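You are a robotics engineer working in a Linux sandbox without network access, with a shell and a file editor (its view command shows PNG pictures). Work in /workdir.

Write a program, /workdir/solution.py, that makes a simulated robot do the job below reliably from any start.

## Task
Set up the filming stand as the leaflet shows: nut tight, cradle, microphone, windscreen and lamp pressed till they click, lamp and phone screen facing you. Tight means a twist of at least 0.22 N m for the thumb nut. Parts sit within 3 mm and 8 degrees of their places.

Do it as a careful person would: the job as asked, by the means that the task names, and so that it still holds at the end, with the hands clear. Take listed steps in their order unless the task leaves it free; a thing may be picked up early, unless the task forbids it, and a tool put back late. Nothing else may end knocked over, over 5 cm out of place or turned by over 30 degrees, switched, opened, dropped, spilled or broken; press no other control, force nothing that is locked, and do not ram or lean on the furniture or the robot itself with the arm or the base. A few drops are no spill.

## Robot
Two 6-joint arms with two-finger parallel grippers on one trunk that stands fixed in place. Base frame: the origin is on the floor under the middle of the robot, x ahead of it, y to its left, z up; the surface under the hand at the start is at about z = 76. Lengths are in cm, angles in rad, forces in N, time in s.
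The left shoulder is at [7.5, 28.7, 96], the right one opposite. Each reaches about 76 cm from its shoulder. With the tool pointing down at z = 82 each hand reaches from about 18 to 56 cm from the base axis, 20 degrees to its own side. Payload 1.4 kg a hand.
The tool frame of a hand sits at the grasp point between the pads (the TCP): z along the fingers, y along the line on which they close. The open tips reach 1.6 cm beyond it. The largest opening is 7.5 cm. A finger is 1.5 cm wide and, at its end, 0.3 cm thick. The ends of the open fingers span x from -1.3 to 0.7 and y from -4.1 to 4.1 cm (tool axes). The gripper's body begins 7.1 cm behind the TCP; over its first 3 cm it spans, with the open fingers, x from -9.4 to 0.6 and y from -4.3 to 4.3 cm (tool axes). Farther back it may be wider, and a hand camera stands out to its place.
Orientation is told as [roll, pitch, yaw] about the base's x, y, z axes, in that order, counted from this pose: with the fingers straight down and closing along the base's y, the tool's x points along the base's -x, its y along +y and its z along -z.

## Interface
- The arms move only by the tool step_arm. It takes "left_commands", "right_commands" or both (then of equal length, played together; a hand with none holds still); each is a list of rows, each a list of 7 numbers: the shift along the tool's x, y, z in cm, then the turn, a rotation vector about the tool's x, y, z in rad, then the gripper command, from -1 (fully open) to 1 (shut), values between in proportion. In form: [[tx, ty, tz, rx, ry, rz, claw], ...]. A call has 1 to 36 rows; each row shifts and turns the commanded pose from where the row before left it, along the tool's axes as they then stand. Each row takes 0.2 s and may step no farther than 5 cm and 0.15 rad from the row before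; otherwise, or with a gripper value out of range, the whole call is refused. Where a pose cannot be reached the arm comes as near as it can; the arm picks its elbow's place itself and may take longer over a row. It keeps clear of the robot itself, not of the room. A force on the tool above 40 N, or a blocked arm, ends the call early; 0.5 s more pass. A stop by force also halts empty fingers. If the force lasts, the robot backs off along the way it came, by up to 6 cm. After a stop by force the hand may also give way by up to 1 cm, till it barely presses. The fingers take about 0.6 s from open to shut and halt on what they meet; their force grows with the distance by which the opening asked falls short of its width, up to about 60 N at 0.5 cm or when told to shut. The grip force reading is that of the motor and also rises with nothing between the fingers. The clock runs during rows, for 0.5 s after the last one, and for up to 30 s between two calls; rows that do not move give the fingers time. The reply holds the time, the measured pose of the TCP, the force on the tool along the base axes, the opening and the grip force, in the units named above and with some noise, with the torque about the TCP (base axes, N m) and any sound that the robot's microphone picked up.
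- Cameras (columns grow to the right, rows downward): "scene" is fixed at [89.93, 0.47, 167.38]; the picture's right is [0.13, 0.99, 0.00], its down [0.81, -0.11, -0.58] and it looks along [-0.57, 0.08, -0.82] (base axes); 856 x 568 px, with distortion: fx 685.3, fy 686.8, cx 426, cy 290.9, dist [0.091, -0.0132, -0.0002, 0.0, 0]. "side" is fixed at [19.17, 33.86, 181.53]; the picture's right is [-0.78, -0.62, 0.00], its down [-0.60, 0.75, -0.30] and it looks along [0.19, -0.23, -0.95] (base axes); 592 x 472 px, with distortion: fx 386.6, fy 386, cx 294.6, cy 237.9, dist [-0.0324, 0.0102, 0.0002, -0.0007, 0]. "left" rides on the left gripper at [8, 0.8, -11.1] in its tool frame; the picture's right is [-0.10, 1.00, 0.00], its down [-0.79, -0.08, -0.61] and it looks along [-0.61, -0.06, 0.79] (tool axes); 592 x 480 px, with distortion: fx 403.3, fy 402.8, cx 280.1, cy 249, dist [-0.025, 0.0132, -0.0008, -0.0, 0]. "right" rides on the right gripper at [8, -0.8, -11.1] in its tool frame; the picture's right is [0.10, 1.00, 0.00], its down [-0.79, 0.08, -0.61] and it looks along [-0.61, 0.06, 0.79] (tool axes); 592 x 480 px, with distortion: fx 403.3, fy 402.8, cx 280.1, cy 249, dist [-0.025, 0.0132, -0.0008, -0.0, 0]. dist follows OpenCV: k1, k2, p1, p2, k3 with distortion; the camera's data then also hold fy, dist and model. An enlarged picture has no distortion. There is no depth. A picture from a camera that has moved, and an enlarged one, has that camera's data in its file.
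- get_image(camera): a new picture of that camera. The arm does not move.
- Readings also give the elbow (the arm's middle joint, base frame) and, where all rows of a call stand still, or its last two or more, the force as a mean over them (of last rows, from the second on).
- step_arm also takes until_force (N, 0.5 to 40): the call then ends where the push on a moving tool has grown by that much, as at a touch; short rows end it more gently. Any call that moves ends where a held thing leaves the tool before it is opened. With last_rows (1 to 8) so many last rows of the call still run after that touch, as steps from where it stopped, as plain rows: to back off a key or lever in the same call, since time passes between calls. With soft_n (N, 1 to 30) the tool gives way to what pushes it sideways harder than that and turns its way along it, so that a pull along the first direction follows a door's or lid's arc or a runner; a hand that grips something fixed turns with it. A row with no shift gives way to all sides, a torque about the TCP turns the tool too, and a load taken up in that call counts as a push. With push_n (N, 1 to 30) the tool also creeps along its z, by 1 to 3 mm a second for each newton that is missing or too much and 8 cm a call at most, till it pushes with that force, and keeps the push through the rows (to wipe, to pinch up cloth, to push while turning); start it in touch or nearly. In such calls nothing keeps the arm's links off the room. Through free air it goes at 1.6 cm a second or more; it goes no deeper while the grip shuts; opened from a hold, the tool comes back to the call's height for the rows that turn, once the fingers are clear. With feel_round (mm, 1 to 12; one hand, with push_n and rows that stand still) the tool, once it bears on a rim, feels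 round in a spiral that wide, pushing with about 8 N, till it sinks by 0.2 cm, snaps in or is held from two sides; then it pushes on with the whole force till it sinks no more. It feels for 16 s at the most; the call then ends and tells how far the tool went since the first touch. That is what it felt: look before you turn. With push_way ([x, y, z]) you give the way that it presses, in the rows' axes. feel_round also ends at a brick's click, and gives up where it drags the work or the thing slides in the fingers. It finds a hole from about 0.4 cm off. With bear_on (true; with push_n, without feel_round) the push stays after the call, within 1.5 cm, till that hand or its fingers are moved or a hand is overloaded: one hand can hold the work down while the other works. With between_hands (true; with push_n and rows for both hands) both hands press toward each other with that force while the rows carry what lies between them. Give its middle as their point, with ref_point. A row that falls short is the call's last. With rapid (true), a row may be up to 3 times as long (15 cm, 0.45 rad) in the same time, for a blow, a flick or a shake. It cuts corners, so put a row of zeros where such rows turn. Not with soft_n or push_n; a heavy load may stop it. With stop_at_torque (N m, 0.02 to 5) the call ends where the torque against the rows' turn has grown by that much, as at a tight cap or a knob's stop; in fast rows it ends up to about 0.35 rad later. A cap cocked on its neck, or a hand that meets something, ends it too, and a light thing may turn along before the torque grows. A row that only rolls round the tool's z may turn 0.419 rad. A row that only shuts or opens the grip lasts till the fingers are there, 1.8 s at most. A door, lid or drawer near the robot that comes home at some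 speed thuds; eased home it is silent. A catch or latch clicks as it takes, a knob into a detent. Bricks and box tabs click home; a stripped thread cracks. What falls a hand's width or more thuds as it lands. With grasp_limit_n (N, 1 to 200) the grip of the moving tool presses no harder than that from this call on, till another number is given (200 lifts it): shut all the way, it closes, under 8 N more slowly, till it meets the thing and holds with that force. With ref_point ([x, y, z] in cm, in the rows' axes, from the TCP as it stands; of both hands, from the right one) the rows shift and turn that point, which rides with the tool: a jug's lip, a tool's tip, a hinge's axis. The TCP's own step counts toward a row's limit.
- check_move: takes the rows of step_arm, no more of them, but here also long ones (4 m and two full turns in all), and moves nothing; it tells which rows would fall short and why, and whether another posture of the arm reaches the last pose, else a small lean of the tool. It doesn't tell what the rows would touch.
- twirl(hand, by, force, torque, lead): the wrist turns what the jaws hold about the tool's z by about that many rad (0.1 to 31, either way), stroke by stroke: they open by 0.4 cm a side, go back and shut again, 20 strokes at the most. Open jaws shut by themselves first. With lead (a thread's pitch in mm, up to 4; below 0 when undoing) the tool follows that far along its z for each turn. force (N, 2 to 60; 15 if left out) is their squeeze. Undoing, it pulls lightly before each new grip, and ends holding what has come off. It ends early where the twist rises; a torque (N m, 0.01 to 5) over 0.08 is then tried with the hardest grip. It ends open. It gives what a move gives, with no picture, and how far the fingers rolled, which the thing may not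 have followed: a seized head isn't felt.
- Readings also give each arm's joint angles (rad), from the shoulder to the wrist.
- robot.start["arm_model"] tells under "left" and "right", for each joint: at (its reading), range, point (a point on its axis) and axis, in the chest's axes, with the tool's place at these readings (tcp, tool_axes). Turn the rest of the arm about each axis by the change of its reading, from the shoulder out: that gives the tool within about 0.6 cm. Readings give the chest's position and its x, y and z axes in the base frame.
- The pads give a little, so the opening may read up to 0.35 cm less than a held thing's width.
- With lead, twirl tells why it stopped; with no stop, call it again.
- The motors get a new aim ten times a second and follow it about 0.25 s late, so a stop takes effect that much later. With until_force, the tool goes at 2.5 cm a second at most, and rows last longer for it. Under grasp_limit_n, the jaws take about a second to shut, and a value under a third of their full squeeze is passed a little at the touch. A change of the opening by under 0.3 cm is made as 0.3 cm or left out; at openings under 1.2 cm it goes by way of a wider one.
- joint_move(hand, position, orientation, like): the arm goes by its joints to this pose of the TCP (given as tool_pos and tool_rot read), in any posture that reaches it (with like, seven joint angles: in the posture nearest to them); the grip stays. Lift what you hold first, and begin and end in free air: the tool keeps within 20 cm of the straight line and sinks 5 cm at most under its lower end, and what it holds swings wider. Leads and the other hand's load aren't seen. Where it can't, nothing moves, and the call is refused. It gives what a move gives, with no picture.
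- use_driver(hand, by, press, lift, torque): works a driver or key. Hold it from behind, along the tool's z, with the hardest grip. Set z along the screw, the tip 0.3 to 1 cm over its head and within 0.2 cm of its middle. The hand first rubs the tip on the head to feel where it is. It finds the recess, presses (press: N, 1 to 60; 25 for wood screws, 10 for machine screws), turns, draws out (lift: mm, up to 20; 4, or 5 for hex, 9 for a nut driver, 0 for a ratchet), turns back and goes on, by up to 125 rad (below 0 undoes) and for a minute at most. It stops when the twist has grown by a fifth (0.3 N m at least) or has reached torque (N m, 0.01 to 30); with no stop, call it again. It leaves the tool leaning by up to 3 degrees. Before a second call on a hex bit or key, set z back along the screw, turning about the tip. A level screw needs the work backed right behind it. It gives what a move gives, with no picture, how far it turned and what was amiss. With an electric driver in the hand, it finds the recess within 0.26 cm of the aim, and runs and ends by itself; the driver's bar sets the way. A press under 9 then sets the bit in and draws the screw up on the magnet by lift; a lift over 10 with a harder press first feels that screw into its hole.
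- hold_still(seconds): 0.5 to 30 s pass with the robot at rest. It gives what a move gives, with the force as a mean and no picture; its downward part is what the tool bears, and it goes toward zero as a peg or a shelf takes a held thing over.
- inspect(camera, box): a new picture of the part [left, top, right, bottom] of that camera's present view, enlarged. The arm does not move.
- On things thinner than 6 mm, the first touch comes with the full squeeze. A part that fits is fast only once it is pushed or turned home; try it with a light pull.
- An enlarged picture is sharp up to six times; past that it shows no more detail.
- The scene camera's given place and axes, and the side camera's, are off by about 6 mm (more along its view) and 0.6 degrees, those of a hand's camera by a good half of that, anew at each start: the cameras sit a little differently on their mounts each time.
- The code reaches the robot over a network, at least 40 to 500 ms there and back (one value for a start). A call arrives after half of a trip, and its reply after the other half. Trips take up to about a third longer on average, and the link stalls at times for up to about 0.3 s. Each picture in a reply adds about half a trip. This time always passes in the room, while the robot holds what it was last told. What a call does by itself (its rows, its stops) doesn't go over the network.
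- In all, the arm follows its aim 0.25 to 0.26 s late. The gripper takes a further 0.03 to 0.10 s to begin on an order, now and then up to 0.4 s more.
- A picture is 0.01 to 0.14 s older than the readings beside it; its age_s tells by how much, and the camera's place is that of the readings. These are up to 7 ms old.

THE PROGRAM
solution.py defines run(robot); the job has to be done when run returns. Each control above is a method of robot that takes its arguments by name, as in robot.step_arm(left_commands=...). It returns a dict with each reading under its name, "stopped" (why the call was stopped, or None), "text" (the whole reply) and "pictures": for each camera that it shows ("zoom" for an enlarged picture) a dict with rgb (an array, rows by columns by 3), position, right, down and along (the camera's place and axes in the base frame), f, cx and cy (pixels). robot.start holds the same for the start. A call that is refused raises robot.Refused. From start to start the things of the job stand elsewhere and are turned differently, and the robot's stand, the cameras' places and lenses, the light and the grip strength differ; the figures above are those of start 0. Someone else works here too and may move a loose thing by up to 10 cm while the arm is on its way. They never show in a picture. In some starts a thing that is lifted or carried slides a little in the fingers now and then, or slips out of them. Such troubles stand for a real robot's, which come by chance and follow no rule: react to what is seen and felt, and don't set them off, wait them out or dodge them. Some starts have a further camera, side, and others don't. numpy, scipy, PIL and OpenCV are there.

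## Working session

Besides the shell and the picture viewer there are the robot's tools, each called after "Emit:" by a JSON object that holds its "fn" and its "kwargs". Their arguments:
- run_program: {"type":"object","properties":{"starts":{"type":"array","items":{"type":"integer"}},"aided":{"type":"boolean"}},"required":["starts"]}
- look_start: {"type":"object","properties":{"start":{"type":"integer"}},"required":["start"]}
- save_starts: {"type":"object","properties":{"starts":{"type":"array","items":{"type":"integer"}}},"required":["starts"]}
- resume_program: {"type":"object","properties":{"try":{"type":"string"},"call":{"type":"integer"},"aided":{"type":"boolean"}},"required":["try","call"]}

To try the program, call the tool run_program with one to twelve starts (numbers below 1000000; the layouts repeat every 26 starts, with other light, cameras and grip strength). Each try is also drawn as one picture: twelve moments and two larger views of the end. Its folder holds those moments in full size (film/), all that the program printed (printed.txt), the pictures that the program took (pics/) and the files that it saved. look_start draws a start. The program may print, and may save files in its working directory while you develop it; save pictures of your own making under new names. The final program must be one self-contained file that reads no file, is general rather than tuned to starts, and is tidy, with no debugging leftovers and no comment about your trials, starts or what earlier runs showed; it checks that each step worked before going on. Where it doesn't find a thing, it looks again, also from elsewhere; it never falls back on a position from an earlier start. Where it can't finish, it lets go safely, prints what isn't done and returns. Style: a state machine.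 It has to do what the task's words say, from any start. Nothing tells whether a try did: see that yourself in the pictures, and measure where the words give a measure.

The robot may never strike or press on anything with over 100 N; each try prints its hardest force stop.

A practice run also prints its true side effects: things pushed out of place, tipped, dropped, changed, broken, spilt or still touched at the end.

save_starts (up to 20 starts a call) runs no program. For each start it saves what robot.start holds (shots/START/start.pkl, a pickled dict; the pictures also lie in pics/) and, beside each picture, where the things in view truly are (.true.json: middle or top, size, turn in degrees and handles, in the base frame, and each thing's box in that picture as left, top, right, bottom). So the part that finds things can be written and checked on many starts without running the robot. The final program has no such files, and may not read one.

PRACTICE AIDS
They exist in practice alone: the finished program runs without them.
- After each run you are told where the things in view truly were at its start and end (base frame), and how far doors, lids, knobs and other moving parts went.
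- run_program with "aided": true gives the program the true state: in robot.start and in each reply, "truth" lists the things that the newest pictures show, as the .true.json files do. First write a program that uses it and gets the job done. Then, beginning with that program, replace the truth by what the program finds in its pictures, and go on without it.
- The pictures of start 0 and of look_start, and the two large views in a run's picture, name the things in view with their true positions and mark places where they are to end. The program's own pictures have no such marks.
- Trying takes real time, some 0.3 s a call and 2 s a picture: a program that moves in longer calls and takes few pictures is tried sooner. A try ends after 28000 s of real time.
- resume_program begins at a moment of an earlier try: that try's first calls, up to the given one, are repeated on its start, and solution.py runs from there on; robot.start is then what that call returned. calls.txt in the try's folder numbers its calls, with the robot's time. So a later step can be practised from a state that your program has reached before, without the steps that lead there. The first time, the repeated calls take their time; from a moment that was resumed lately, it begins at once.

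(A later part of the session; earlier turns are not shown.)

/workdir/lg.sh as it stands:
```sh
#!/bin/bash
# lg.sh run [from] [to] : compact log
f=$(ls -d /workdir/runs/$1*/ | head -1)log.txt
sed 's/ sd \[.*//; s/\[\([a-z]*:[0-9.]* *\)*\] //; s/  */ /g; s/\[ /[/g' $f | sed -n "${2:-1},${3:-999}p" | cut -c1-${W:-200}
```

```bash
cd /workdir && cat src/plan.py dev.py refit.py
```

```text
# ---------------------------------------------------------------- planning

Hold = namedtuple('Hold', 'arm grasp')
Move = namedtuple('Move', 'hold goal aloft onward')  # who holds the part, where it is to go, and the move after that
LIFT, PLAY = 3.0, 1.4  # how high a part is raised from its place; how much wider than the part the fingers open
NEVER = 1000.0


def backed(T, by):
    return T @ pose(-np.multiply.outer(by, Z))


def raised(T, by):
    return pose(np.multiply.outer(by, Z)) @ T


def clearance(bodies, obstacles, most):
    """The least gap, beyond their margins, between moving bodies and obstacles (each a shape, poses and a margin)."""
    gaps = np.full(len(bodies[0][1]), float(most))
    for other, place, spare in obstacles:
        back = inv(place)
        for shape, poses, margin in bodies:
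            gaps = np.minimum(gaps, other.gap(shape, back @ poses, most + margin + spare) - margin - spare)
    return gaps


def tight_cost(gap, least, ample):
    return NEVER if gap < least else 2 * max(1 - gap / ample, 0) ** 2


def reach_costs(holds, poses, rise):
    """How near its limits the arm comes with each hold (rows) at each pose of the part (columns)."""
    costs = np.zeros((len(holds), len(poses)), np.float32)
    for k, (arm, grasp) in enumerate(holds):
        tool = poses @ grasp.T
        q = arm.joints_for(np.array([tool, backed(tool, grasp.depth), raised(tool, rise)]))
        margin = (arm.chain.margin(q) + [[0], [0.04], [0.02]]).min(0)
        costs[k] = np.where((margin > 0.07 - 0.1 * grasp.slack) & (np.ptp(q, axis=0).max(-1) < 0.9), 0.25 / np.maximum(margin, 0.07), NEVER)
    return costs


def contact_cost(world, hold, thing, T, rise, play=PLAY):
    """How tight it is to hold a part at a pose, to raise it from there, and to come and go with open fingers."""
    (arm, grasp), obstacles = hold, world.obstacles([thing])
    poses = np.concatenate([backed(T @ grasp.T, grasp.depth * np.array([0, 0.5, 1])), raised(T @ grasp.T, rise * np.array([0.5, 1]))])
    palm, *bodies = arm.placed(arm.joints_for(poses), np.minimum(grasp.width + play * np.array([1, 1, 1, 0, 0]), OPEN))
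    return (tight_cost(clearance(bodies[:2], obstacles, 0.4).min(), 0.1 - grasp.slack, 0.4)
            + tight_cost(clearance([palm] + bodies[2:], obstacles, 1.2).min(), 0.05 - grasp.slack, 1.2))


def handover_cost(world, thing, giver, taker, T):
    """How tight it is for one hand to take a part from the other at a pose."""
    gaps = []
    for (arm, grasp), (other, grip) in ((giver, taker), (taker, giver)):
        poses = backed(T @ grasp.T, grasp.depth * np.array([0, 0.5, 1]))
        bodies = arm.placed(arm.joints_for(poses), min(grasp.width + PLAY, OPEN))
        gaps.append(clearance(bodies, other.obstacles(other.joints_for(T @ grip.T), grip.width), 2.0).min())
        if gaps[-1] < 0.3:
            return NEVER
        gaps.append(clearance(bodies + [(thing.shape, np.array([T] * 3), 0.0)], world.obstacles([thing]), 4.0).min() - 2)
        gaps.append(clearance(bodies[3:], [(thing.shape, T, 0.0)], 2.0).min())
    return tight_cost(min(gaps), 0.3, 2.0)


def crowding(holds):
    """For each pair of holds on a part in the air, how much the hands are in each other's way."""
    balls = np.array([[0, 0, 0.8, 1.0], [-1.5, 0, -2.5, 2.4], [-4, 0, -8, 6.0], [8, 0, -12, 2.2], [-4.4, 0, -17, 5]])
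    middles = apply(np.array([hold.grasp.T for hold in holds]), balls[:, :3])
    gaps = np.min([length(middles[:, None, a] - middles[None, :, b]) - balls[a, 3] - balls[b, 3]
                   for a, b in itertools.product(range(len(balls)), repeat=2)], 0)
    sides = np.array([hold.arm.sign for hold in holds])
    return np.where((gaps > 0.8) & (sides[:, None] != sides), 2 + 2 / np.maximum(gaps, 0.8), NEVER)


def usable_grasps(thing, arm):
    """The grasps of a part with which the hand itself keeps off it, each with the way that the fingers go in."""
    usable, part, depths = [], [(thing.shape, np.eye(4), 0.0)], np.arange(2.5, 8.1, 0.5)
    for grasp in GRASPS[thing.name]():
        poses = backed(grasp.T, np.array([0, 2.0]))
        fingers = [(f.shape, poses @ pose(Y * s * (grasp.width / 2 + 0.6)), 0.0) for f, s in zip(arm.fingers, (1, -1))]
        if clearance(fingers + [(arm.hand.shape, poses, 0.5)], part, 0.5).min() > 0.15:
            poses = backed(grasp.T, depths)
            gaps = clearance([(arm.fingers[0].shape, poses @ pose(Y * y), 0.0) for y in (0, -0.3)], part, 1.5)
            usable.append(grasp._replace(depth=depths[np.argmax((gaps > 1.2) | (depths > 7.9))]))
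    return usable


def resting_places(world, thing):
    """Free places on the board at which a part can be set down."""
    if thing.name not in RESTS:
        return np.zeros((0, 4, 4))
    spots = world.board.T @ pose(np.mgrid[-11:9.1:4, -34:34.1:4, 0:1].reshape(3, -1).T)
    taken = np.vstack([apply(other.T, other.shape.cloud) for other in world.known() if other is not thing])
    free = cKDTree(taken[taken[:, 2] > world.board.position[2] + 0.5, :2]).query(spots[:, :2, 3])[0]
    on_foot = (np.abs(apply(inv(world.things['foot'].T), spots[:, :3, 3])[:, :2]) < [6, 10]).all(1)
    spots = spots[(free > thing.shape.half.max() + 2) & ~on_foot]
    spots = spots[np.argsort(np.abs(spots[:, 1, 3]))[:20]]
    return (spots[:, None] @ turn(Z, np.arange(0, 360, 30 if LOOSE[thing.name][0] > 1 else 360)) @ RESTS[thing.name]).reshape(-1, 4, 4)


def meeting_places(thing):
    """Poses in the air before the robot at which a part can change hands."""
    middles = np.random.default_rng(0).uniform([30, -10, 92], [46, 10, 108], (600, 3))
    return pose(middles, Rotation.random(600, random_state=0).as_matrix()) @ pose(-thing.shape.middle)


class Route:
    """The cheapest chain of holds from where a part is to one of its seats.

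    Reach is tabled for all holds at once; clearance is costly, so it is added only along the chain that is ahead."""

    def __init__(self, world, step, grasps, seats, shunned):
        self.world, self.thing, self.seats, self.rise = world, world.things[step.part], seats, step.entry + 1.5
        self.holds = [Hold(arm, grasp) for arm in world.arms.values() for grasp in grasps]
        self.holder = world.holder(self.thing)
        if self.holder:
            held = inv(self.thing.value)
            like = min(grasps, key=lambda g: length(g.T[:3, 3] - held[:3, 3]) + angle_between(g.T, held) / 20)
            self.holds.append(Hold(self.holder, like._replace(T=held, slack=0.4)))
            self.first = np.r_[np.full(len(self.holds) - 1, NEVER), 0]
        else:
            self.first = reach_costs(self.holds, self.thing.T[None], LIFT)[:, 0]
        self.shunned, tried = shunned, [move.hold for move in shunned]
        self.own = np.array([grasp.cost + 1.5 * sum(arm is other and angle_between(grasp.T, like.T) < 20 for other, like in tried)
                             for arm, grasp in self.holds])
        self.last = reach_costs(self.holds, seats, self.rise)
        for k, (arm, grasp) in enumerate(self.holds):
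            if step.fasten == 'press':
                self.last[k] += 0.1 * length((seats @ grasp.T @ [-4.4, 0, -24, 1] - seats[:, :, 3])[:, :2])
        self.passing, self.checked, self.chosen = None, set(), {}

    def table_passages(self):
        rests, meetings = resting_places(self.world, self.thing), meeting_places(self.thing)
        self.stations, self.crowding = np.concatenate([rests, meetings]), crowding(self.holds)
        self.aloft = np.arange(len(self.stations)) >= len(rests)
        self.through = np.c_[reach_costs(self.holds, rests, LIFT), reach_costs(self.holds, meetings, 0.0)]
        for move in self.shunned:
            self.through += length(self.stations[:, :3, 3] - move.goal[:3, 3]) < 5
        on_board, in_air = ([(part + row).min(1, initial=NEVER) for row in part] for part in np.hsplit(self.through, [len(rests)]))
        self.passing = 4 + np.minimum(on_board, in_air + self.crowding)

    def check(self, table, index, cost):
        """Adds a test's result to a table's entry, once; tells whether it was there already."""
        if (id(table), index) in self.checked:
            return True
        self.checked.add((id(table), index))
        table[index] += cost()
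        return False

    def passage(self, i, j):
        """Chooses where the part passes from one hold to the next; gives what that costs beyond the table's figure."""
        costs = lambda: self.through[i] + self.through[j] + self.aloft * self.crowding[i, j]
        best = NEVER
        for m in np.argsort(costs())[:8]:
            if costs()[m] < best - 0.5:
                extra = handover_cost(self.world, self.thing, self.holds[i], self.holds[j], self.stations[m]) if self.aloft[m] else 0
                for k in () if self.aloft[m] else (i, j):
                    self.check(self.through, (k, m), lambda: contact_cost(self.world, self.holds[k], self.thing, self.stations[m], LIFT))
                if costs()[m] + extra < best:
                    best, self.chosen[i, j] = costs()[m] + extra, m
        return max(4 + best - self.passing[i, j], 0)

    def cheapest(self):
        """The cheapest chain by the tables as they stand, and its cost."""
        value = end = self.own + self.last.min(1)
        choices = []
        for _ in range(0 if self.passing is None else 2):
            onward = self.own[:, None] + self.passing + value
            choices.insert(0, np.where(end <= onward.min(1), -1, onward.argmin(1)))
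            value = np.minimum(end, onward.min(1))
        chain = [int(np.argmin(self.first + value))]
        for choice in choices:
            if choice[chain[-1]] < 0:
                break
            chain.append(int(choice[chain[-1]]))
        return chain, (self.first + value).min()

    def solve(self):
        world, thing, holds = self.world, self.thing, self.holds
        while True:
            chain, cost = self.cheapest()
            a, z, pairs = chain[0], chain[-1], list(zip(chain, chain[1:]))
            seat = int(self.last[z].argmin())
            if self.passing is None and cost > 11:
                self.table_passages()
            elif cost >= NEVER:
                raise Setback(f'no hold takes the {thing.name} to its place')
            elif (self.check(self.first, a, lambda: 0 if self.holder else contact_cost(world, holds[a], thing, thing.T, LIFT))
                  and self.check(self.last, (z, seat), lambda: contact_cost(world, holds[z], thing, self.seats[seat], self.rise, 0.8))
                  and all(self.check(self.passing, pair, lambda: self.passage(*pair)) for pair in pairs)):
                move = Move(holds[z], self.seats[seat], False, None)
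                for i, j in pairs[::-1]:
                    move = Move(holds[i], self.stations[self.chosen[i, j]], self.aloft[self.chosen[i, j]], move)
                return move


def widest_stroke(world, nut):
    """The hold and the headings, clockwise, over which a hand can turn the nut the farthest."""
    headings, strokes = np.arange(210, -211, -5), []
    for arm, lean in itertools.product(world.arms.values(), (0, 12, 24, 34, 44, 54)):
        grasp = Grasp(low_pinch([0, 0, 0.4], 0, lean, 0.7), 3.46, 0.0, 5.0)
        tools = pose(nut.position) @ turn(Z, headings) @ grasp.T
        q = arm.joints_for(np.array([tools, raised(tools, -1.0), backed(tools, grasp.depth)]))
        good = (arm.chain.margin(q).min(0) > 0.12) & np.r_[False, np.abs(np.diff(q[0], axis=0)).max(1) < 0.3]
        if good.any():
            good[good] = clearance(arm.placed(q[0, good], grasp.width + PLAY), world.obstacles([nut]), 0.3) > 0.1
        strokes += [(Hold(arm, grasp), headings[a:b]) for a, b in np.flatnonzero(np.diff(np.r_[0, good, 0])).reshape(-1, 2)]
    if not strokes:
        raise Setback('no hand can turn it')
    return max(strokes, key=lambda stroke: len(stroke[1]))


def free_way(world, arm, goal):
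    """Joint angles to pass through on a free way to a goal, with what the hand holds."""
    held = [thing for thing in world.known() if thing.parent is arm.hand]
    other = world.other(arm)
    obstacles = world.obstacles(held) + other.obstacles(other.q, other.width)

    def gaps(q):
        bodies = arm.placed(q, arm.width)
        load = [(thing.shape, bodies[0][1] @ thing.value, 0.0) for thing in held]
        return np.minimum(clearance(bodies + load, obstacles, 2.3), clearance(load, bodies[3:5], 2.3) if load else 2.3)

    def free(a, b):
        q = np.linspace(a, b, 3 + int(arm.sweep(b - a) / 2.5))
        needed = np.minimum((allowed + 0.15 * arm.sweep(q[:, None] - ends)).min(1), 2.0)
        return all((gaps(q[k::3]) >= needed[k::3]).all() for k in (1, 0, 2))

    ends = np.array([arm.q, goal])
    allowed = gaps(ends) - 0.25
    if free(*ends):
        return [goal]
    rng, trees = np.random.default_rng(0), ([[ends[0]]], [[ends[1]]])
    for k in range(500):
        grown, opposite = trees[k % 2], trees[1 - k % 2]
        branch = grown[rng.integers(len(grown))]
        toward = branch[-1] + rng.uniform(0, 0.4) * rng.integers(2) * (opposite[0][0] - branch[-1])
        via = arm.joints_for(pose(rng.normal([-4, 0, 6], [6, 6, 5]) * rng.uniform(0.3, 1.3)) @ arm.pose_at(toward))
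        via = np.clip(via + rng.normal(0, 0.002 * min(k, 150), 6), *(arm.chain.limits + [0.12, -0.12]).T)
        if arm.chain.margin(via) < 0.05 or not free(branch[-1], via):
            continue
        grown.append(branch + [via])
        for rest in sorted(opposite, key=lambda b: arm.sweep(b[-1] - via))[:2]:
            if free(via, rest[-1]):
                path = (grown[-1] + rest[::-1])[::1 if k % 2 == 0 else -1]
                for i in range(len(path) - 2, 0, -1):
                    if free(path[i - 1], path[i + 1]):
                        del path[i]
                return path[1:]
    raise Setback(f'the {arm.side} arm has no free way')


# ================================================================ development only
import os, pickle, time, traceback, sys, glob
np.set_printoptions(precision=2, suppress=True, linewidth=200)
import ctypes, resource
cv2.setNumThreads(1)
    for _n in ('openblas_set_num_threads', 'openblas_set_num_threads64_', 'scipy_openblas_set_num_threads', 'scipy_openblas_set_num_threads64_'):
        try: getattr(ctypes.CDLL(_l), _n)(1)
        except AttributeError: pass
CFG = dict(stop_at=None, resume=None, state=None, overlays=True)
_t0 = time.time(); _log = None
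def out(*a):
    global _log
    if _log is None: _log = open('log.txt', 'w')
    print(*a, file=_log, flush=True)
class Spy:
    def __init__(s, robot): s.r = robot; s.start = robot.start; s.Refused = robot.Refused; s.n = 0; s.last = robot.start; s.hist = []
    def __getattr__(s, k):
        f = getattr(s.r, k)
        def call(**kw):
            r = f(**kw); s.n += 1
            if 'clock' in r: s.last = r
            if k in ('inspect', 'get_image'):
                p = dict(next(iter(r['pictures'].values()))); p['rgb'] = cv2.imencode('.png', p['rgb'])[1]; os.makedirs('raw', exist_ok=True); pickle.dump(p, open(f'raw/{s.n}.pkl', 'wb'))
            for l in r['text'].split('\n') if k not in ('inspect', 'get_image') else ():
                if l.strip() and l.split(':')[0] not in s.start and 'joints allow' not in l and 'mean force' not in l or l.startswith('stopped'): out('   >>', s.n, l[:400])
            return r
        return call
def overlay(view, bodies, others, flip):
    im = (255 * (np.clip(view.rgb, 0, 255) / 255) ** 0.7).astype(np.uint8)[:, :, ::-1].copy()
    for b in bodies:
        o = Outline(view, b, others, 5.0)
        if len(o) < 2: continue
        o.place().candidates(4); g, t = o.misfit(1.8)
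        for p, tt in zip(o.uv, t):
            u, v = np.round(p).astype(int); im[v:v + 2, u:u + 2] = (0, 255, 0) if tt > .35 else (255, 0, 255)
    return cv2.rotate(im, cv2.ROTATE_180) if flip else im
def rel(A, B):
    E = inv(A) @ B; return f"{(E[:3,3]*10).round(1)}mm {np.degrees(rotvec(E[:3,:3])).round(1)}"
def hl(T):
    z = T[:3, 2]; return f"{T[:3,3].round(1)} h{np.degrees(np.arctan2(z[1],z[0])):.0f} l{np.degrees(np.arccos(np.clip(-z[2],-1,1))):.0f}"
def snapshot(job):
    W = job.world; F = W.belief.frames
    return dict(values=W.belief.values(), parents=[F.index(f.parent) if f.parent else None for f in F], cov=W.belief.covariance,
                missing=[t.name for t in W.missing], votes={t.name: v for t, v in W.votes.items()}, todo=[s.part for s in job.todo],
                arms={h: {k: v for k, v in vars(a).items() if isinstance(v, (np.ndarray, float, int))} | dict(q=a.q) for h, a in W.arms.items()},
                extra={k: v for k, v in vars(job).items() if isinstance(v, (np.ndarray, float, int, bool, str))})
def restore(job, S):
    W = job.world; F = W.belief.frames
    for f, p in zip(F, S['parents']): f.parent = None if p is None else F[p]
    for h, a in W.arms.items():
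        d = dict(S['arms'][h]); a.flange.reading = d.pop('q'); vars(a).update(d)
    W.belief.set(S['values']); W.belief.covariance = S['cov']; W.missing = {W.things[n] for n in S['missing']}
    W.votes.update({W.things[n]: v for n, v in S.get('votes', {}).items()})
    by = {s.part: s for s in STEPS}; job.todo = [by[n] for n in S['todo']]; vars(job).update(S['extra'])
def patch(cls, name, after):
    f = getattr(cls, name)
    def g(self, *a, **k):
        r = f(self, *a, **k); after(self, r, *a, **k); return r
    setattr(cls, name, g)
def _learn(W, q, view, bodies, *a, **k):
    view.q = q
def _measure(W, q, thing, views, *a, **k):
    n = W.robot.n; J = W.job
    s = f"  {n} see {thing.name} {q[0]:.2f}{' TURNED' if q[1] else ''}{' v%.0f' % W.votes[thing] if thing.name in TWINS else ''} [" + ' '.join(f"{v.camera.name}:{getattr(v,'q',0):.2f}" for v in views) + ']'
    h = W.holder(thing)
    if h: s += f" inhand {rel(J.last_held,thing.value) if getattr(J,'last_held',None) is not None else ''}"; J.last_held = thing.value
    else: J.last_held = None
    if J.todo and thing is J.thing:
        base = W.things[J.step.on]; S = J.seats(J.step); S = S[np.argmin(angle_between(S, thing.T))]
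        if length(thing.position - S[:3, 3]) < 9 and (h or thing.parent is not W.board):
            s += f" toseat {rel(S,thing.T)} sd {(W.belief.spread(thing,base,thing.position)*10).round(2)}"
        elif not h and J.move: s += f" togrip {rel(thing.T@J.move.hold.grasp.T,J.move.hold.arm.hand.T)}"
    out(s)
    if CFG['overlays']: dump(W, views, n)
def dump(W, views, n):
    os.makedirs('ov', exist_ok=True)
    for v in views:
        fingers = W.arms[v.camera.name].fingers if v.camera.name in HANDS else []
        cv2.imwrite(f'ov/{n:04d}_{v.camera.name}.jpg', overlay(v, W.known() + fingers, W.solids(), v.camera.name in HANDS), [1, 88])
def _settle(arm, ok, T, point=None, **k):
    local = np.zeros(3) if point is None else apply(inv(arm._from), point)
    out(f"  {arm.robot.n} settle {bool(ok)} in {arm.robot.n-arm._n0} err {((apply(arm.hand.T,local)-apply(T,local))*10).round(1)} {angle_between(T,arm.hand.T):.1f}deg margin {arm.chain.margin(arm.q):.2f}")
_s = Arm.settle
def _settle0(arm, *a, **k):
    arm._n0, arm._from = arm.robot.n, arm.hand.T; return _s(arm, *a, **k)
Arm.settle = _settle0
patch(World, 'learn', _learn); patch(World, 'measure', _measure); patch(Arm, 'settle', _settle)
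patch(Arm, 'grip', lambda a, r, w, f=None: out(f"  {a.robot.n} grip {a.side} {w:.1f} {f} -> {a.width} {a.robot.last[a.side+'_grasp_force']}") if f else None)
def _found(W, found, things, views, *a):
    out('  find', np.array([getattr(v, 'q', 0) for v in views]), *[f"{t.name[:3]} {s:.2f} {T[:2,3].round(1)}" for t, (s, T) in found.items()]); dump(W, views, W.robot.n)
patch(World, 'find', _found)
def _route(R, m):
    s, T = '  route', R.thing.T
    while m:
        s += f" {m.hold.arm.side[0].upper()}{m.hold.grasp.width:.1f}{m.hold.grasp.T[:3,3].round(1)} {hl(T@m.hold.grasp.T)} > {hl(m.goal@m.hold.grasp.T)}{' ^' if m.aloft else ' _' if m.onward else ''}"; T = m.goal; m = m.onward
    out(s, f'cost {R.cheapest()[1]:.1f}')
patch(Route, 'solve', _route)
_sight = Job.sight
def _sight0(job, arm, *a, **k):
    os.makedirs('sights', exist_ok=True); n = job.world.robot.n; S = snapshot(job); r = _sight(job, arm, *a, **k)
    pickle.dump((S, n, arm.side, a, k), open(f'sights/{job.world.robot.n}.pkl', 'wb')); return r
Job.sight = _sight0
def _follow(arm, r, path, load=None):
    J = arm.robot.job
    if load is not None and J.todo:
        out(f"    {arm.robot.n} push rows {len(path)} F {arm.force} M {arm.torque} w {arm.width} off {(J.offset()*10).round(1)}")
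patch(Arm, 'follow', _follow)
class Halt(BaseException): pass
def traced(name):
    f = getattr(Job, name)
    def g(job):
        spy = job.world.robot; part = job.todo[0].part if job.todo else '-'
        out(f"== {spy.n} {part} {name} clock {spy.last['clock']:.0f} real {time.time()-_t0:.0f} cpu {time.process_time():.0f} mem {resource.getrusage(0).ru_maxrss//1024}")
        os.makedirs('ck', exist_ok=True); pickle.dump(snapshot(job), open(f'ck/{spy.n}.pkl', 'wb'))
        if CFG['stop_at'] == (part, name): raise Halt
        try: return f(job)
        except Setback as e: out('  !! SETBACK', e); raise
    setattr(Job, name, g)
def run(robot):
    for name in 'survey plan search pick set_down hand_over seat press tighten release check recover finish give_up clear_way mend'.split():
        if hasattr(Job, name): traced(name)
    spy = Spy(robot)
    try:
        if CFG['resume']:
            folder, n = CFG['resume']; spy.start = pickle.load(open(f'{folder}/start.pkl', 'rb')); spy.n = n
        pickle.dump(spy.start, open('start.pkl', 'wb'))
        job = Job(spy); job.world.job = spy.job = job
        if CFG['resume']:
            restore(job, pickle.load(open(f'{folder}/ck/{n}.pkl', 'rb')))
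            if 'clock' not in spy.last: spy.last = dict(clock=0)
            if CFG['state'] not in (None, 'plan') and CFG.get('replan', True): job.plan()
        if 'experiment' in globals(): experiment(job, spy)
        else: job.run(getattr(job, CFG['state'] or ('plan' if CFG['resume'] else 'survey')))
    except Halt: out('halted')
    except Exception: out(traceback.format_exc())
    out(f"== {spy.n} end clock {spy.last['clock']:.0f} real {time.time()-_t0:.0f} cpu {time.process_time():.0f} mem {resource.getrusage(0).ru_maxrss//1024}")
# refit.py run n... : replays Job.sight offline; overlays to v/ov
exec(open('tools.py').read())
_d=open('dev.py').read(); exec(_d[:_d.index('_sight = Job.sight')].replace("def overlay(","def overlay2(").replace("overlay(v, W","overlay2(v, W").replace("'ov'","'v/ov'").replace("f'ov/","f'v/ov/"))
out=print
class Replay:
    def __init__(s,folder,n): s.folder,s.n,s.start,s.Refused=folder,n,pickle.load(open(f'{folder}/start.pkl','rb')),Exception
    def pic(s):
        s.n+=1; p=pickle.load(open(f'{s.folder}/raw/{s.n}.pkl','rb')); p['rgb']=cv2.imdecode(p['rgb'],1); return p
    def inspect(s,camera,box): return dict(pictures=dict(zoom=s.pic()))
    def get_image(s,camera): return dict(pictures={camera:s.pic()})
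def load(folder,n):
    S,n0,side,a,k=pickle.load(open(f'{folder}/sights/{n}.pkl','rb')); job=Job(Replay(folder,n0)); job.world.job=job; restore(job,S); return job,job.world.arms[side],a,k
if __name__=='__main__':
    folder=glob.glob(f'runs/{sys.argv[1]}*')[0]
    for n in sys.argv[2:]:
        job,arm,a,k=load(folder,n); job.move=Move(Hold(arm,Grasp(pose(),0,0)),None,0,None)
        try: job.sight(arm,*a,**k)
        except Setback: pass
```

```bash
cd /workdir && cp -r src src_bak6 && ls runs | tail -14 && grep -n "lamp plan" runs/029_start4*/log.txt | head -2; W=190 ./lg.sh 029_start4 1 2000 | awk '/lamp plan/{f=1} f' | head -40
```

```text
027_start5
027_start6
027_start7
028_start5
029_start0
029_start10
029_start11
029_start2
029_start3
029_start4
029_start5
029_start6
029_start7
029_start8
397:== 563 lamp plan clock 1036 real 1756 cpu 99 mem 326
408:== 580 lamp plan clock 1066 real 1792 cpu 103 mem 326
== 563 lamp plan clock 1036 real 1756 cpu 99 mem 326
 route L2.5[-1.2 -3.5 17.1] [53.1 35.3 94.8] h-19 l80 > [53.1 5.3 102.9] h-19 l80 cost 4.2
== 563 lamp pick clock 1036 real 1757 cpu 100 mem 326
 568 see lamp 0.44 togrip [-9.9 -12.5 -57.4]mm [-0.8 0.5 -0.4]
 570 settle True in 2 err [1.6 0.4 1. ] 0.4deg margin 0.55
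 571 see lamp 0.74 togrip [-1.9 0.3 -27.8]mm [-0. -0.4 0.1]
 572 settle True in 1 err [-0.5 -1.4 -0.6] 0.5deg margin 0.60
 573 see lamp 0.63 togrip [2.1 1. -0.1]mm [-0.2 0.4 -0.5]
 576 settle False in 3 err [0.2 -1.2 -1. ] 0.8deg margin 0.60
 577 grip left 0.0 50 -> 2.3 54.3
 580 see lamp 0.40 inhand 
== 580 lamp plan clock 1066 real 1792 cpu 103 mem 326
 route L2.5[-1.6 -3.9 16.8] [52.9 34.9 94.9] h-20 l76 > [52.7 4.9 102.6] h-16 l76 cost 3.7
== 580 lamp seat clock 1066 real 1792 cpu 103 mem 326
 >> 581 stopped in row 16 (left hand): the held thing left the tool; the commanded pose is now the measured one
 !! SETBACK stopped in row 16 (left hand): the held thing left the tool; the commanded pose is now the measured one
== 581 lamp recover clock 1072 real 1803 cpu 103 mem 326
 582 grip left 0.0 50 -> 0.0 38.3
== 582 lamp plan clock 1073 real 1805 cpu 103 mem 326
== 582 lamp search clock 1073 real 1805 cpu 103 mem 326
 find [0.43 0.66 0.14 0.29] lam 0.12 [54. 8.8]
 !! SETBACK it is not in sight
== 587 lamp recover clock 1078 real 1818 cpu 106 mem 326
== 587 lamp plan clock 1078 real 1818 cpu 106 mem 326
== 587 lamp search clock 1078 real 1818 cpu 106 mem 326
 find [0.43 0.68 0.14 0.29] lam 0.14 [54.4 8.7]
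 !! SETBACK it is not in sight
== 591 lamp recover clock 1078 real 1824 cpu 108 mem 326
== 591 lamp plan clock 1078 real 1824 cpu 108 mem 326
== 591 lamp search clock 1078 real 1824 cpu 108 mem 326
 find [0.43 0.67 0.14 0.29] lam 0.14 [54.4 8.6]
 !! SETBACK it is not in sight
== 595 lamp recover clock 1078 real 1831 cpu 111 mem 326
== 595 lamp plan clock 1078 real 1831 cpu 111 mem 326
== 595 lamp search clock 1078 real 1831 cpu 111 mem 326
 find [0.44 0.68 0.14 0.29] lam 0.15 [54.3 8.7]
 !! SETBACK it is not in sight
== 599 lamp recover clock 1078 real 1837 cpu 113 mem 326
== 599 lamp plan clock 1078 real 1837 cpu 113 mem 326
== 599 lamp search clock 1078 real 1837 cpu 113 mem 326
```

```bash
cd /workdir && W=190 ./lg.sh 029_start0 1 2000 | awk '/phone plan/{f=1} f' | head -90
```

```text
== 336 microphone plan clock 714 real 1099 cpu 72 mem 321
 route L2.1[-0.9 -0. 3.1] [43.3 27.8 78.3] h-68 l24 > [49.9 19.5 86.5] h47 l66 cost 6.4
== 336 microphone pick clock 714 real 1100 cpu 72 mem 321
 341 see microphone 0.72 v83 togrip [-9.9 0.6 -76.2]mm [-0.3 -0.1 0.4]
 342 settle True in 1 err [0.8 -0.2 -0.6] 0.1deg margin 0.90
 343 see microphone 0.62 v110 togrip [0.4 1.4 -27.8]mm [-0.2 0.1 -0.2]
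 344 settle True in 1 err [0.4 0.4 0.4] 0.2deg margin 0.93
 345 see microphone 0.64 v141 togrip [-0.4 0.9 -0.3]mm [0.1 0. -0.2]
 345 settle True in 0 err [0.9 0.2 0.4] 0.2deg margin 0.93
 346 grip left 0.0 45 -> 1.99 42.0
 349 see microphone 0.66 v205 inhand toseat [62.3 37.9 -30.4]mm [-6.6 90. 4.7]
== 349 microphone plan clock 742 real 1134 cpu 77 mem 321
 route L2.1[-0.9 -0. 3.1] [43.8 27.8 81.2] h-66 l24 > [50. 19.5 86.4] h48 l66 cost 4.3
== 349 microphone seat clock 742 real 1134 cpu 77 mem 321
 353 see microphone 0.65 v205 inhand [0.2 0.1 -0.1]mm [0.1 -0.2 0.4] toseat [-1.3 -1.1 45.6]mm [-0.1 0.4 0.2]
 355 settle True in 2 err [-0.5 0.4 -1.1] 0.3deg margin 0.17
 358 see microphone 0.58 v205 inhand [0.1 -0. -0.1]mm [-0. 0.1 0.5] toseat [1.6 0.8 10.6]mm [0. -0. 0.4]
 360 settle True in 2 err [-0. 0.4 -0.7] 0.7deg margin 0.17
 361 push rows 3 F [0.3 -0.3 0.8] M [-0.03 0.06 -0.03] w 1.98 off [-0.3 0.2 1.9]
 364 see microphone 0.55 v205 inhand [0. 0. -0.]mm [0. -0. 0.8] toseat [0. 0.3 2.4]mm [0.3 0.2 0.7]
== 364 microphone press clock 767 real 1179 cpu 82 mem 321
 365 push rows 3 F [1.5 1.7 6.4] M [0.01 -0.04 -0.03] w 1.98 off [-0.3 0.9 -0.7]
 366 push rows 3 F [-0.1 0.3 10.3] M [0.07 -0.01 0.02] w 1.98 off [1.4 2. -1.7]
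 367 push rows 3 F [0.5 0.3 10.9] M [0.06 -0.09 -0.02] w 1.98 off [-0.9 1.5 -2.1]
 368 push rows 3 F [1.2 0.7 12.2] M [0.12 -0.16 0.01] w 1.98 off [0.8 3.1 -2.7]
 >> 369 heard: snap
 369 push rows 3 F [1.2 1. 15. ] M [0.16 -0.23 0. ] w 1.98 off [-1.4 1.8 -4. ]
 370 push rows 6 F [-0.9 0.2 -1.1] M [0. -0.11 0.03] w 1.98 off [-0. 0.1 0.1]
== 370 microphone release clock 780 real 1205 cpu 82 mem 321
 374 see microphone 0.67 v205 toseat [-0.1 -0.1 -0.1]mm [-0.3 -0. 0. ]
== 374 windscreen plan clock 783 real 1212 cpu 83 mem 321
 route L3.4[-0. -0.3 2.4] [33.5 38. 78.7] h92 l12 > [50.3 20.3 89.7] h-15 l12 cost 1.3
== 374 windscreen pick clock 783 real 1213 cpu 84 mem 321
 379 see windscreen 0.85 togrip [-1.3 -1.9 -87.2]mm [0.5 0.1 0.3]
 381 settle True in 2 err [-0.3 -1.1 -0.7] 0.6deg margin 0.79
 382 see windscreen 0.86 togrip [1.8 -0. -37.8]mm [-0.2 -0.3 0.1]
 383 settle True in 1 err [-0.6 1.2 0.8] 0.1deg margin 0.80
 384 see windscreen 0.82 togrip [0.5 -0.4 -0.8]mm [0.3 0.3 0.1]
 384 settle True in 0 err [0.4 -0.6 0.7] 0.4deg margin 0.80
 385 grip left 0.0 12 -> 2.18 5.4
 !! SETBACK the fingers missed it
== 385 windscreen recover clock 811 real 1239 cpu 85 mem 321
== 387 windscreen plan clock 814 real 1244 cpu 85 mem 321
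 route L3.4[-0.2 0.2 2.4] [33.1 38.6 78.7] h-46 l11 > [50.2 20.3 89.7] h-15 l12 cost 1.3
== 387 windscreen pick clock 814 real 1245 cpu 85 mem 321
 391 see windscreen 0.86 togrip [-6.5 0.5 -85.5]mm [-0.5 0. -0.1]
 392 settle True in 1 err [-0.8 -0.4 -1.1] 0.5deg margin 0.84
 393 see windscreen 0.81 togrip [1.2 -0.3 -37.2]mm [0.4 -0.2 -0.4]
 394 settle True in 1 err [-1. 1.5 -0.6] 0.2deg margin 0.79
 395 see windscreen 0.89 togrip [1.5 0.2 0.2]mm [-0. 0. 0.2]
 397 settle True in 2 err [-0.3 0.8 -0.4] 0.1deg margin 0.79
 398 grip left 0.0 12 -> 2.44 7.2
 401 see windscreen 0.27 inhand 
 403 see windscreen 0.33 inhand [3.6 5.4 -1.2]mm [3. -4.4 -0.1]
 !! SETBACK it does not show where it was
== 403 windscreen recover clock 837 real 1276 cpu 89 mem 321
 404 grip left 0.0 12 -> 2.27 7.9
== 405 windscreen plan clock 844 real 1283 cpu 89 mem 321
 route L3.4[-0.5 0.1 2.6] [32.9 38.6 84.6] h-47 l11 > [50.3 19.8 89.9] h8 l12 cost 2.5
== 405 windscreen seat clock 844 real 1283 cpu 90 mem 321
 407 see windscreen 0.34 inhand [0.4 -0.7 -0.1]mm [-0.8 -1.7 0.9] toseat [0.6 0.5 52. ]mm [-0.6 -1.7 0.7]
 408 see windscreen 0.33 inhand [-0. -0. 0.2]mm [-0.1 0.4 -0.4] toseat [0.6 0.4 52.1]mm [-0.7 -1.2 0.4]
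 !! SETBACK it does not show where it was
== 408 windscreen recover clock 851 real 1298 cpu 91 mem 321
 409 grip left 0.0 12 -> 2.26 8.7
== 409 windscreen plan clock 855 real 1302 cpu 91 mem 321
 route L3.4[-0.5 0.1 2.6] [50.3 19.9 95.1] h8 l11 > [50.3 19.8 89.9] h2 l10 cost 4.2
== 409 windscreen seat clock 855 real 1302 cpu 92 mem 321
 411 see windscreen 0.37 inhand [-0.4 0.2 2.4]mm [1.1 -4.9 -1.1] toseat [-3.1 0.2 56.1]mm [0.7 -4.6 -1.5]
 414 settle False in 3 err [-0.3 -0.7 -0.4] 0.8deg margin 0.35
 415 see windscreen 0.80 inhand [-2.9 -2.8 1.2]mm [-6.9 5.8 -2.8] toseat [-4.1 -2.6 25.7]mm [-7. 6.4 -2.9]
 416 settle True in 1 err [-0.2 0.2 1.5] 0.2deg margin 0.11
 417 push rows 7 F [2.4 -0.8 1.7] M [0.01 0.04 0.02] w 3.18 off [-0.7 -0.2 12.2]
 418 push rows 3 F [-2.4 1. -0.3] M [-0.03 -0.06 0.02] w 3.18 off [0.1 0.5 5.4]
 419 see windscreen 0.82 inhand [-0.2 -0.1 -0.3]mm [0.4 1.2 -0.2] toseat [0.4 -0.1 5.2]mm [0.3 1.3 0.1]
== 419 windscreen press clock 869 real 1329 cpu 94 mem 321
 420 push rows 3 F [1.1 -0.5 8.4] M [0.09 -0.11 -0.01] w 3.18 off [0.6 0.5 3. ]
 >> 421 heard: snap
 421 push rows 3 F [-1.5 -0.1 10.2] M [0.1 -0.04 -0.01] w 3.19 off [1.9 0.6 -0.7]
 422 push rows 6 F [-0.3 -0.8 1.5] M [0.1 -0.01 0. ] w 3.19 off [-0.2 0.2 0.3]
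== 422 windscreen release clock 876 real 1347 cpu 94 mem 321
 426 see windscreen 0.79 toseat [0. 0.1 0.4]mm [0. -0.1 -0. ]
== 426 phone plan clock 880 real 1353 cpu 95 mem 321
 route R7.2[-0.6 0. 7.6] [50.5 -22.9 83.9] h90 l50 > [50.7 -3.7 91.4] h1 l50 cost 3.1
== 426 phone pick clock 880 real 1354 cpu 95 mem 321
 431 see phone 0.61 togrip [-9.5 -1.6 -67.8]mm [-0.3 0.3 0.7]
 432 settle True in 1 err [1.3 -0.5 -0.6] 0.4deg margin 0.32
 433 see phone 0.69 togrip [0.9 -2.3 -29.4]mm [0.6 0.1 -0.6]
 434 settle True in 1 err [-1.4 0.5 -0.2] 0.2deg margin 0.44
 435 see phone 0.78 togrip [1. 1.1 -0.8]mm [0.1 0.6 -0.1]
```

```bash
cd /workdir && W=190 ./lg.sh 029_start0 1 2000 | awk '/ phone plan/{f=1} f' | sed -n '9,100p'; cat runs/029_start0*/calls.txt | sed -n '436,442p' | cut -c1-400
```

```text
 436 settle True in 1 err [-0.3 0.1 -0.8] 0.2deg margin 0.44
 437 grip right 0.0 40 -> 7.1 37.3
 440 see phone 0.67 inhand 
== 440 phone plan clock 909 real 1384 cpu 97 mem 321
 route R7.2[-0.5 0. 7.5] [50.4 -22.8 86.3] h90 l51 > [50.9 -3.7 91.4] h1 l49 cost 2.3
== 440 phone seat clock 909 real 1384 cpu 97 mem 321
 444 see phone 0.73 inhand [-0.9 0.4 0.5]mm [0.1 -0.1 -0.3] toseat [-6.6 -0.1 50. ]mm [-0.5 1.9 0.4]
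 447 settle False in 3 err [-1.3 -0.1 -2. ] 0.3deg margin 0.78
 450 see phone 0.76 inhand [-0.1 -0. 0.3]mm [-0. 0.1 0.1] toseat [-2.2 -0.7 27.7]mm [-0. 0.1 0.3]
 452 settle False in 2 err [-1.8 -1.5 -1.6] 0.2deg margin 0.78
 453 push rows 7 F [-0.6 -0.1 -0.3] M [0. 0. -0.02] w 7.1 off [0.9 -1.8 12. ]
 454 push rows 6 F [0.6 -0.3 1.5] M [-0.04 0.1 0.05] w 7.1 off [1.5 0.9 1.1]
 455 push rows 20 F [-0.5 -0.7 3. ] M [0.09 0.1 0.01] w 7.1 off [2. -1.9 0.8]
 456 push rows 20 F [-0.5 -0.9 3.4] M [0.04 0.02 0.01] w 7.1 off [1.6 -1.6 0.4]
 457 push rows 2 F [0.8 -0.3 -1.5] M [-0.03 -0.06 -0.07] w 7.1 off [0.8 0.4 1.7]
 458 see phone 0.70 inhand [0.5 0.1 0. ]mm [0.1 -0.5 0. ] toseat [1.6 0.8 1.7]mm [-0.2 -0.5 0.3]
== 458 phone release clock 945 real 1461 cpu 100 mem 321
 461 see phone 0.78 toseat [0.6 0.5 0.8]mm [0.1 0.3 0.4]
== 461 lamp plan clock 949 real 1469 cpu 100 mem 321
 route L2.5[-1.2 -3.5 17.1] [49. 36.3 94.6] h-18 l80 > [49.8 6.3 102.7] h-18 l80 cost 4.3
== 461 lamp pick clock 949 real 1470 cpu 102 mem 321
 466 see lamp 0.57 togrip [-8.5 -13. -60.7]mm [-0.5 0.4 -0.3]
 467 settle True in 1 err [0.3 1.1 0.7] 0.2deg margin 0.51
 468 see lamp 0.74 togrip [-1.3 0.6 -29.6]mm [0.1 -0.4 0.1]
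 469 settle True in 1 err [0.6 -0.5 0.9] 0.3deg margin 0.57
 470 see lamp 0.62 togrip [0.3 -0.9 -0.7]mm [0.4 -0.2 0.2]
 470 settle True in 0 err [-0.8 -0.5 0.8] 0.5deg margin 0.57
 471 grip left 0.0 50 -> 2.24 46.1
 474 see lamp 0.54 inhand 
== 474 lamp plan clock 976 real 1503 cpu 104 mem 321
 route L2.5[-1.8 -3.4 17.1] [48.8 36. 96.6] h-18 l78 > [49.2 6.5 102.7] h-17 l81 cost 3.9
== 474 lamp seat clock 976 real 1503 cpu 105 mem 321
 477 see lamp 0.44 inhand [-3.8 -3.4 -1.4]mm [-0.6 2. -3.8] toseat [-12. 2.8 37.3]mm [0.5 4.5 -4. ]
 480 settle False in 3 err [-9.3 7.9 -11.7] 2.9deg margin 0.78
 483 see lamp 0.48 inhand [-1. 5.1 0.1]mm [2.5 0.5 0. ] toseat [-10.5 14.5 12. ]mm [4.4 2.7 0.3]
 485 settle False in 2 err [-9.4 12.2 -12.5] 3.7deg margin 0.77
 486 push rows 4 F [-5.3 3.6 2.9] M [0.61 0.67 0.2 ] w 2.16 off [-8.1 9.3 -1.7]
 489 see lamp 0.48 inhand [-4.8 3. 0.4]mm [0.9 1.4 0.5] toseat [-13. 13.3 -1. ]mm [2.9 3.2 1. ]
 492 settle False in 3 err [-3.5 10.4 -8.2] 2.4deg margin 0.70
 495 see lamp 0.49 inhand [-9.2 2.6 0.3]mm [0.9 2.8 1.4] toseat [-13.3 13.9 -6.4]mm [2.7 4. 2.7]
 497 settle False in 2 err [-2.3 9.7 -7.6] 1.9deg margin 0.66
 498 push rows 6 F [-0.4 0.2 -2.4] M [0.04 0.08 0.04] w 2.18 off [-0.5 -29.3 19.9]
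 499 push rows 20 F [-1.2 -0.2 -1.4] M [-0.03 0.02 0.02] w 2.18 off [-6.8 -22.3 14.1]
 500 push rows 8 F [0.4 -0.2 -0.3] M [-0.01 0.1 -0.06] w 2.18 off [6.3 -21.5 19.3]
 501 push rows 20 F [-1. 0.1 -0.9] M [0.01 0.09 0.04] w 2.18 off [-7.3 -22.2 10.8]
 502 push rows 7 F [0.4 -0.6 0.7] M [-0.04 0.11 -0.03] w 2.18 off [6.6 -20.5 19.2]
 503 push rows 20 F [-1.5 0.4 -2.5] M [-0.02 0.02 0.04] w 2.18 off [-7.7 -22.9 10.6]
 504 push rows 7 F [0.5 0.9 -0.4] M [-0.01 0.07 -0.05] w 2.18 off [6.7 -19.7 18.6]
 505 push rows 20 F [-2. 0.1 -0.3] M [-0.02 0.04 0.01] w 2.18 off [-8.7 -22.4 8.9]
 506 push rows 2 F [1.1 -1.3 -0.1] M [-0.02 0.09 -0.02] w 2.18 off [4.9 -19.1 24.5]
 509 see lamp 0.46 inhand [-1.6 -6.1 -1.6]mm [-1.7 0.9 -1.2] toseat [1.5 -27.4 22.1]mm [-4.4 -1.3 -3.2]
 512 settle False in 3 err [5.7 -8. 11.3] 2.6deg margin 0.71
 515 see lamp 0.48 inhand [0.3 -0.1 0.1]mm [-0. -0. 0.] toseat [5.1 -8.7 36.1]mm [-1.4 -2.2 -0.7]
 517 settle False in 2 err [2.3 -8.4 3.8] 2.7deg margin 0.71
 518 push rows 7 F [0.2 0.1 1. ] M [0. 0.08 -0.03] w 2.18 off [3.7 -15.4 21.7]
 519 push rows 20 F [-3.5 1.5 0.6] M [0.08 0.12 0.06] w 2.17 off [-2.1 -12.6 21. ]
 520 push rows 20 F [-3.3 0.7 4.1] M [0.31 0.22 0.1 ] w 2.16 off [-1.3 -10.6 20.1]
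 521 push rows 2 F [1.2 -0.4 -2.3] M [-0.04 0.04 0.01] w 2.16 off [1.6 -3.1 21.1]
 524 see lamp 0.47 inhand [6.8 1.3 0.6]mm [0.6 -1.8 -1.2] toseat [8.1 -2.1 21.9]mm [0.1 -2.3 -1.4]
 527 settle False in 3 err [1.1 -1.5 -2.6] 0.3deg margin 0.73
 530 see lamp 0.47 inhand [0.6 0.1 0.1]mm [0.1 -0.2 0.1] toseat [1.2 -1.4 22.4]mm [0.1 -0.2 -0.3]
 532 settle True in 2 err [0.2 0.2 -1.4] 0.5deg margin 0.73
 533 push rows 6 F [-0.4 -0.3 0.5] M [-0.03 0.05 0.02] w 2.16 off [9.3 -10.6 22.2]
 534 push rows 20 F [-2.5 0.1 -0.1] M [0.09 0.07 0.06] w 2.16 off [-1.1 -7.8 21.5]
 535 push rows 20 F [-4.2 0. 3. ] M [0.23 0.19 0.09] w 2.15 off [-1.9 -8. 20.8]
 536 push rows 2 F [1.7 -1.7 -1.1] M [0.02 0.04 -0.08] w 2.16 off [2.1 -7. 25.4]
 539 see lamp 0.46 inhand [-0.1 -0.5 0.1]mm [-0.2 0.2 -0.1] toseat [1.4 -8.2 24.9]mm [-2.1 -0. -0.2]
 !! SETBACK it does not go into its place
== 539 lamp recover clock 1093 real 1741 cpu 120 mem 321
 540 grip left 0.0 50 -> 2.16 41.5
== 541 lamp plan clock 1099 real 1746 cpu 120 mem 321
 route L2.5[-2. -3. 17.3] [49.2 6.6 107. ] h-13 l88 > [48.9 6.8 102.9] h-13 l87 cost 5.5
== 541 lamp seat clock 1099 real 1746 cpu 121 mem 321
 544 see lamp 0.48 inhand [0.5 -0.5 0.1]mm [-0.2 -0. 0.2] toseat [1.2 -5.5 54.7]mm [-0.8 -0.8 -0.4]
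 547 settle False in 3 err [-3.9 -4.4 -1.7] 2.2deg margin 0.72
 550 see lamp 0.49 inhand [0.1 0. -0. ]mm [0. -0. 0.] toseat [-4.6 -6. 23.1]mm [0.3 0.1 -2.1]
 552 settle False in 2 err [3.1 0.6 3.3] 0.7deg margin 0.73
 553 push rows 6 F [-0.6 0.2 1.5] M [0.06 0.07 0.05] w 2.15 off [1.8 -16.7 22.1]
 554 push rows 20 F [-2.6 1.5 1.2] M [0.11 0.2 0.08] w 2.15 off [-2.9 -6.6 21.1]
 555 push rows 20 F [-4.3 1.5 4.6] M [0.26 0.22 0.12] w 2.15 off [-3.2 -6.9 20.5]
 556 push rows 2 F [0. 0.2 0.1] M [0.01 0.05 -0.04] w 2.15 off [0.9 -4.9 21.7]
 559 see lamp 0.47 inhand [0.5 -0. 0.1]mm [-0. -0.1 -0.1] toseat [0.6 -5.6 22. ]mm [-1.9 -0. 0.1]
 562 settle False in 3 err [1.3 -1.7 0.2] 0.5deg margin 0.73
 565 see lamp 0.47 inhand [0.4 0. -0. ]mm [0. -0.1 0.1] toseat [2.1 0.2 24.3]mm [0.6 -0.4 0. ]
 567 settle False in 2 err [0.3 -0.8 1.2] 0.7deg margin 0.74
 568 push rows 7 F [-0.4 -0.4 -0.4] M [0.05 0.04 -0.01] w 2.15 off [5.2 -9.1 21.9]
 569 push rows 20 F [-1.8 0.7 -0.3] M [0. 0.05 0.05] w 2.15 off [-2. -6.3 20.9]
 570 push rows 20 F [-3.3 1.1 3.9] M [0.21 0.19 0.12] w 2.15 off [-2.6 -6.3 20.4]
 571 push rows 2 F [-0.3 -0.2 -0.7] M [-0.05 0. -0.04] w 2.15 off [-0.2 -5.3 21.8]
 574 see lamp 0.47 inhand [0. -0.3 0. ]mm [-0.1 0. -0.1] toseat [-0.9 -7.7 22.1]mm [-1.8 0.2 -0.3]
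 577 settle False in 3 err [-2.1 -7.7 -1.2] 1.5deg margin 0.73
 580 see lamp 0.48 inhand [0.2 0.1 0. ]mm [0.1 -0. 0. ] toseat [-1.3 -5.6 23.6]mm [-1.1 0.4 -0.5]
436 905.0 s step_arm
437 906.6 s step_arm
438 908.7 s step_arm
439 909.0 s get_image
440 909.4 s inspect
441 918.1 s step_arm
442 919.8 s step_arm
```

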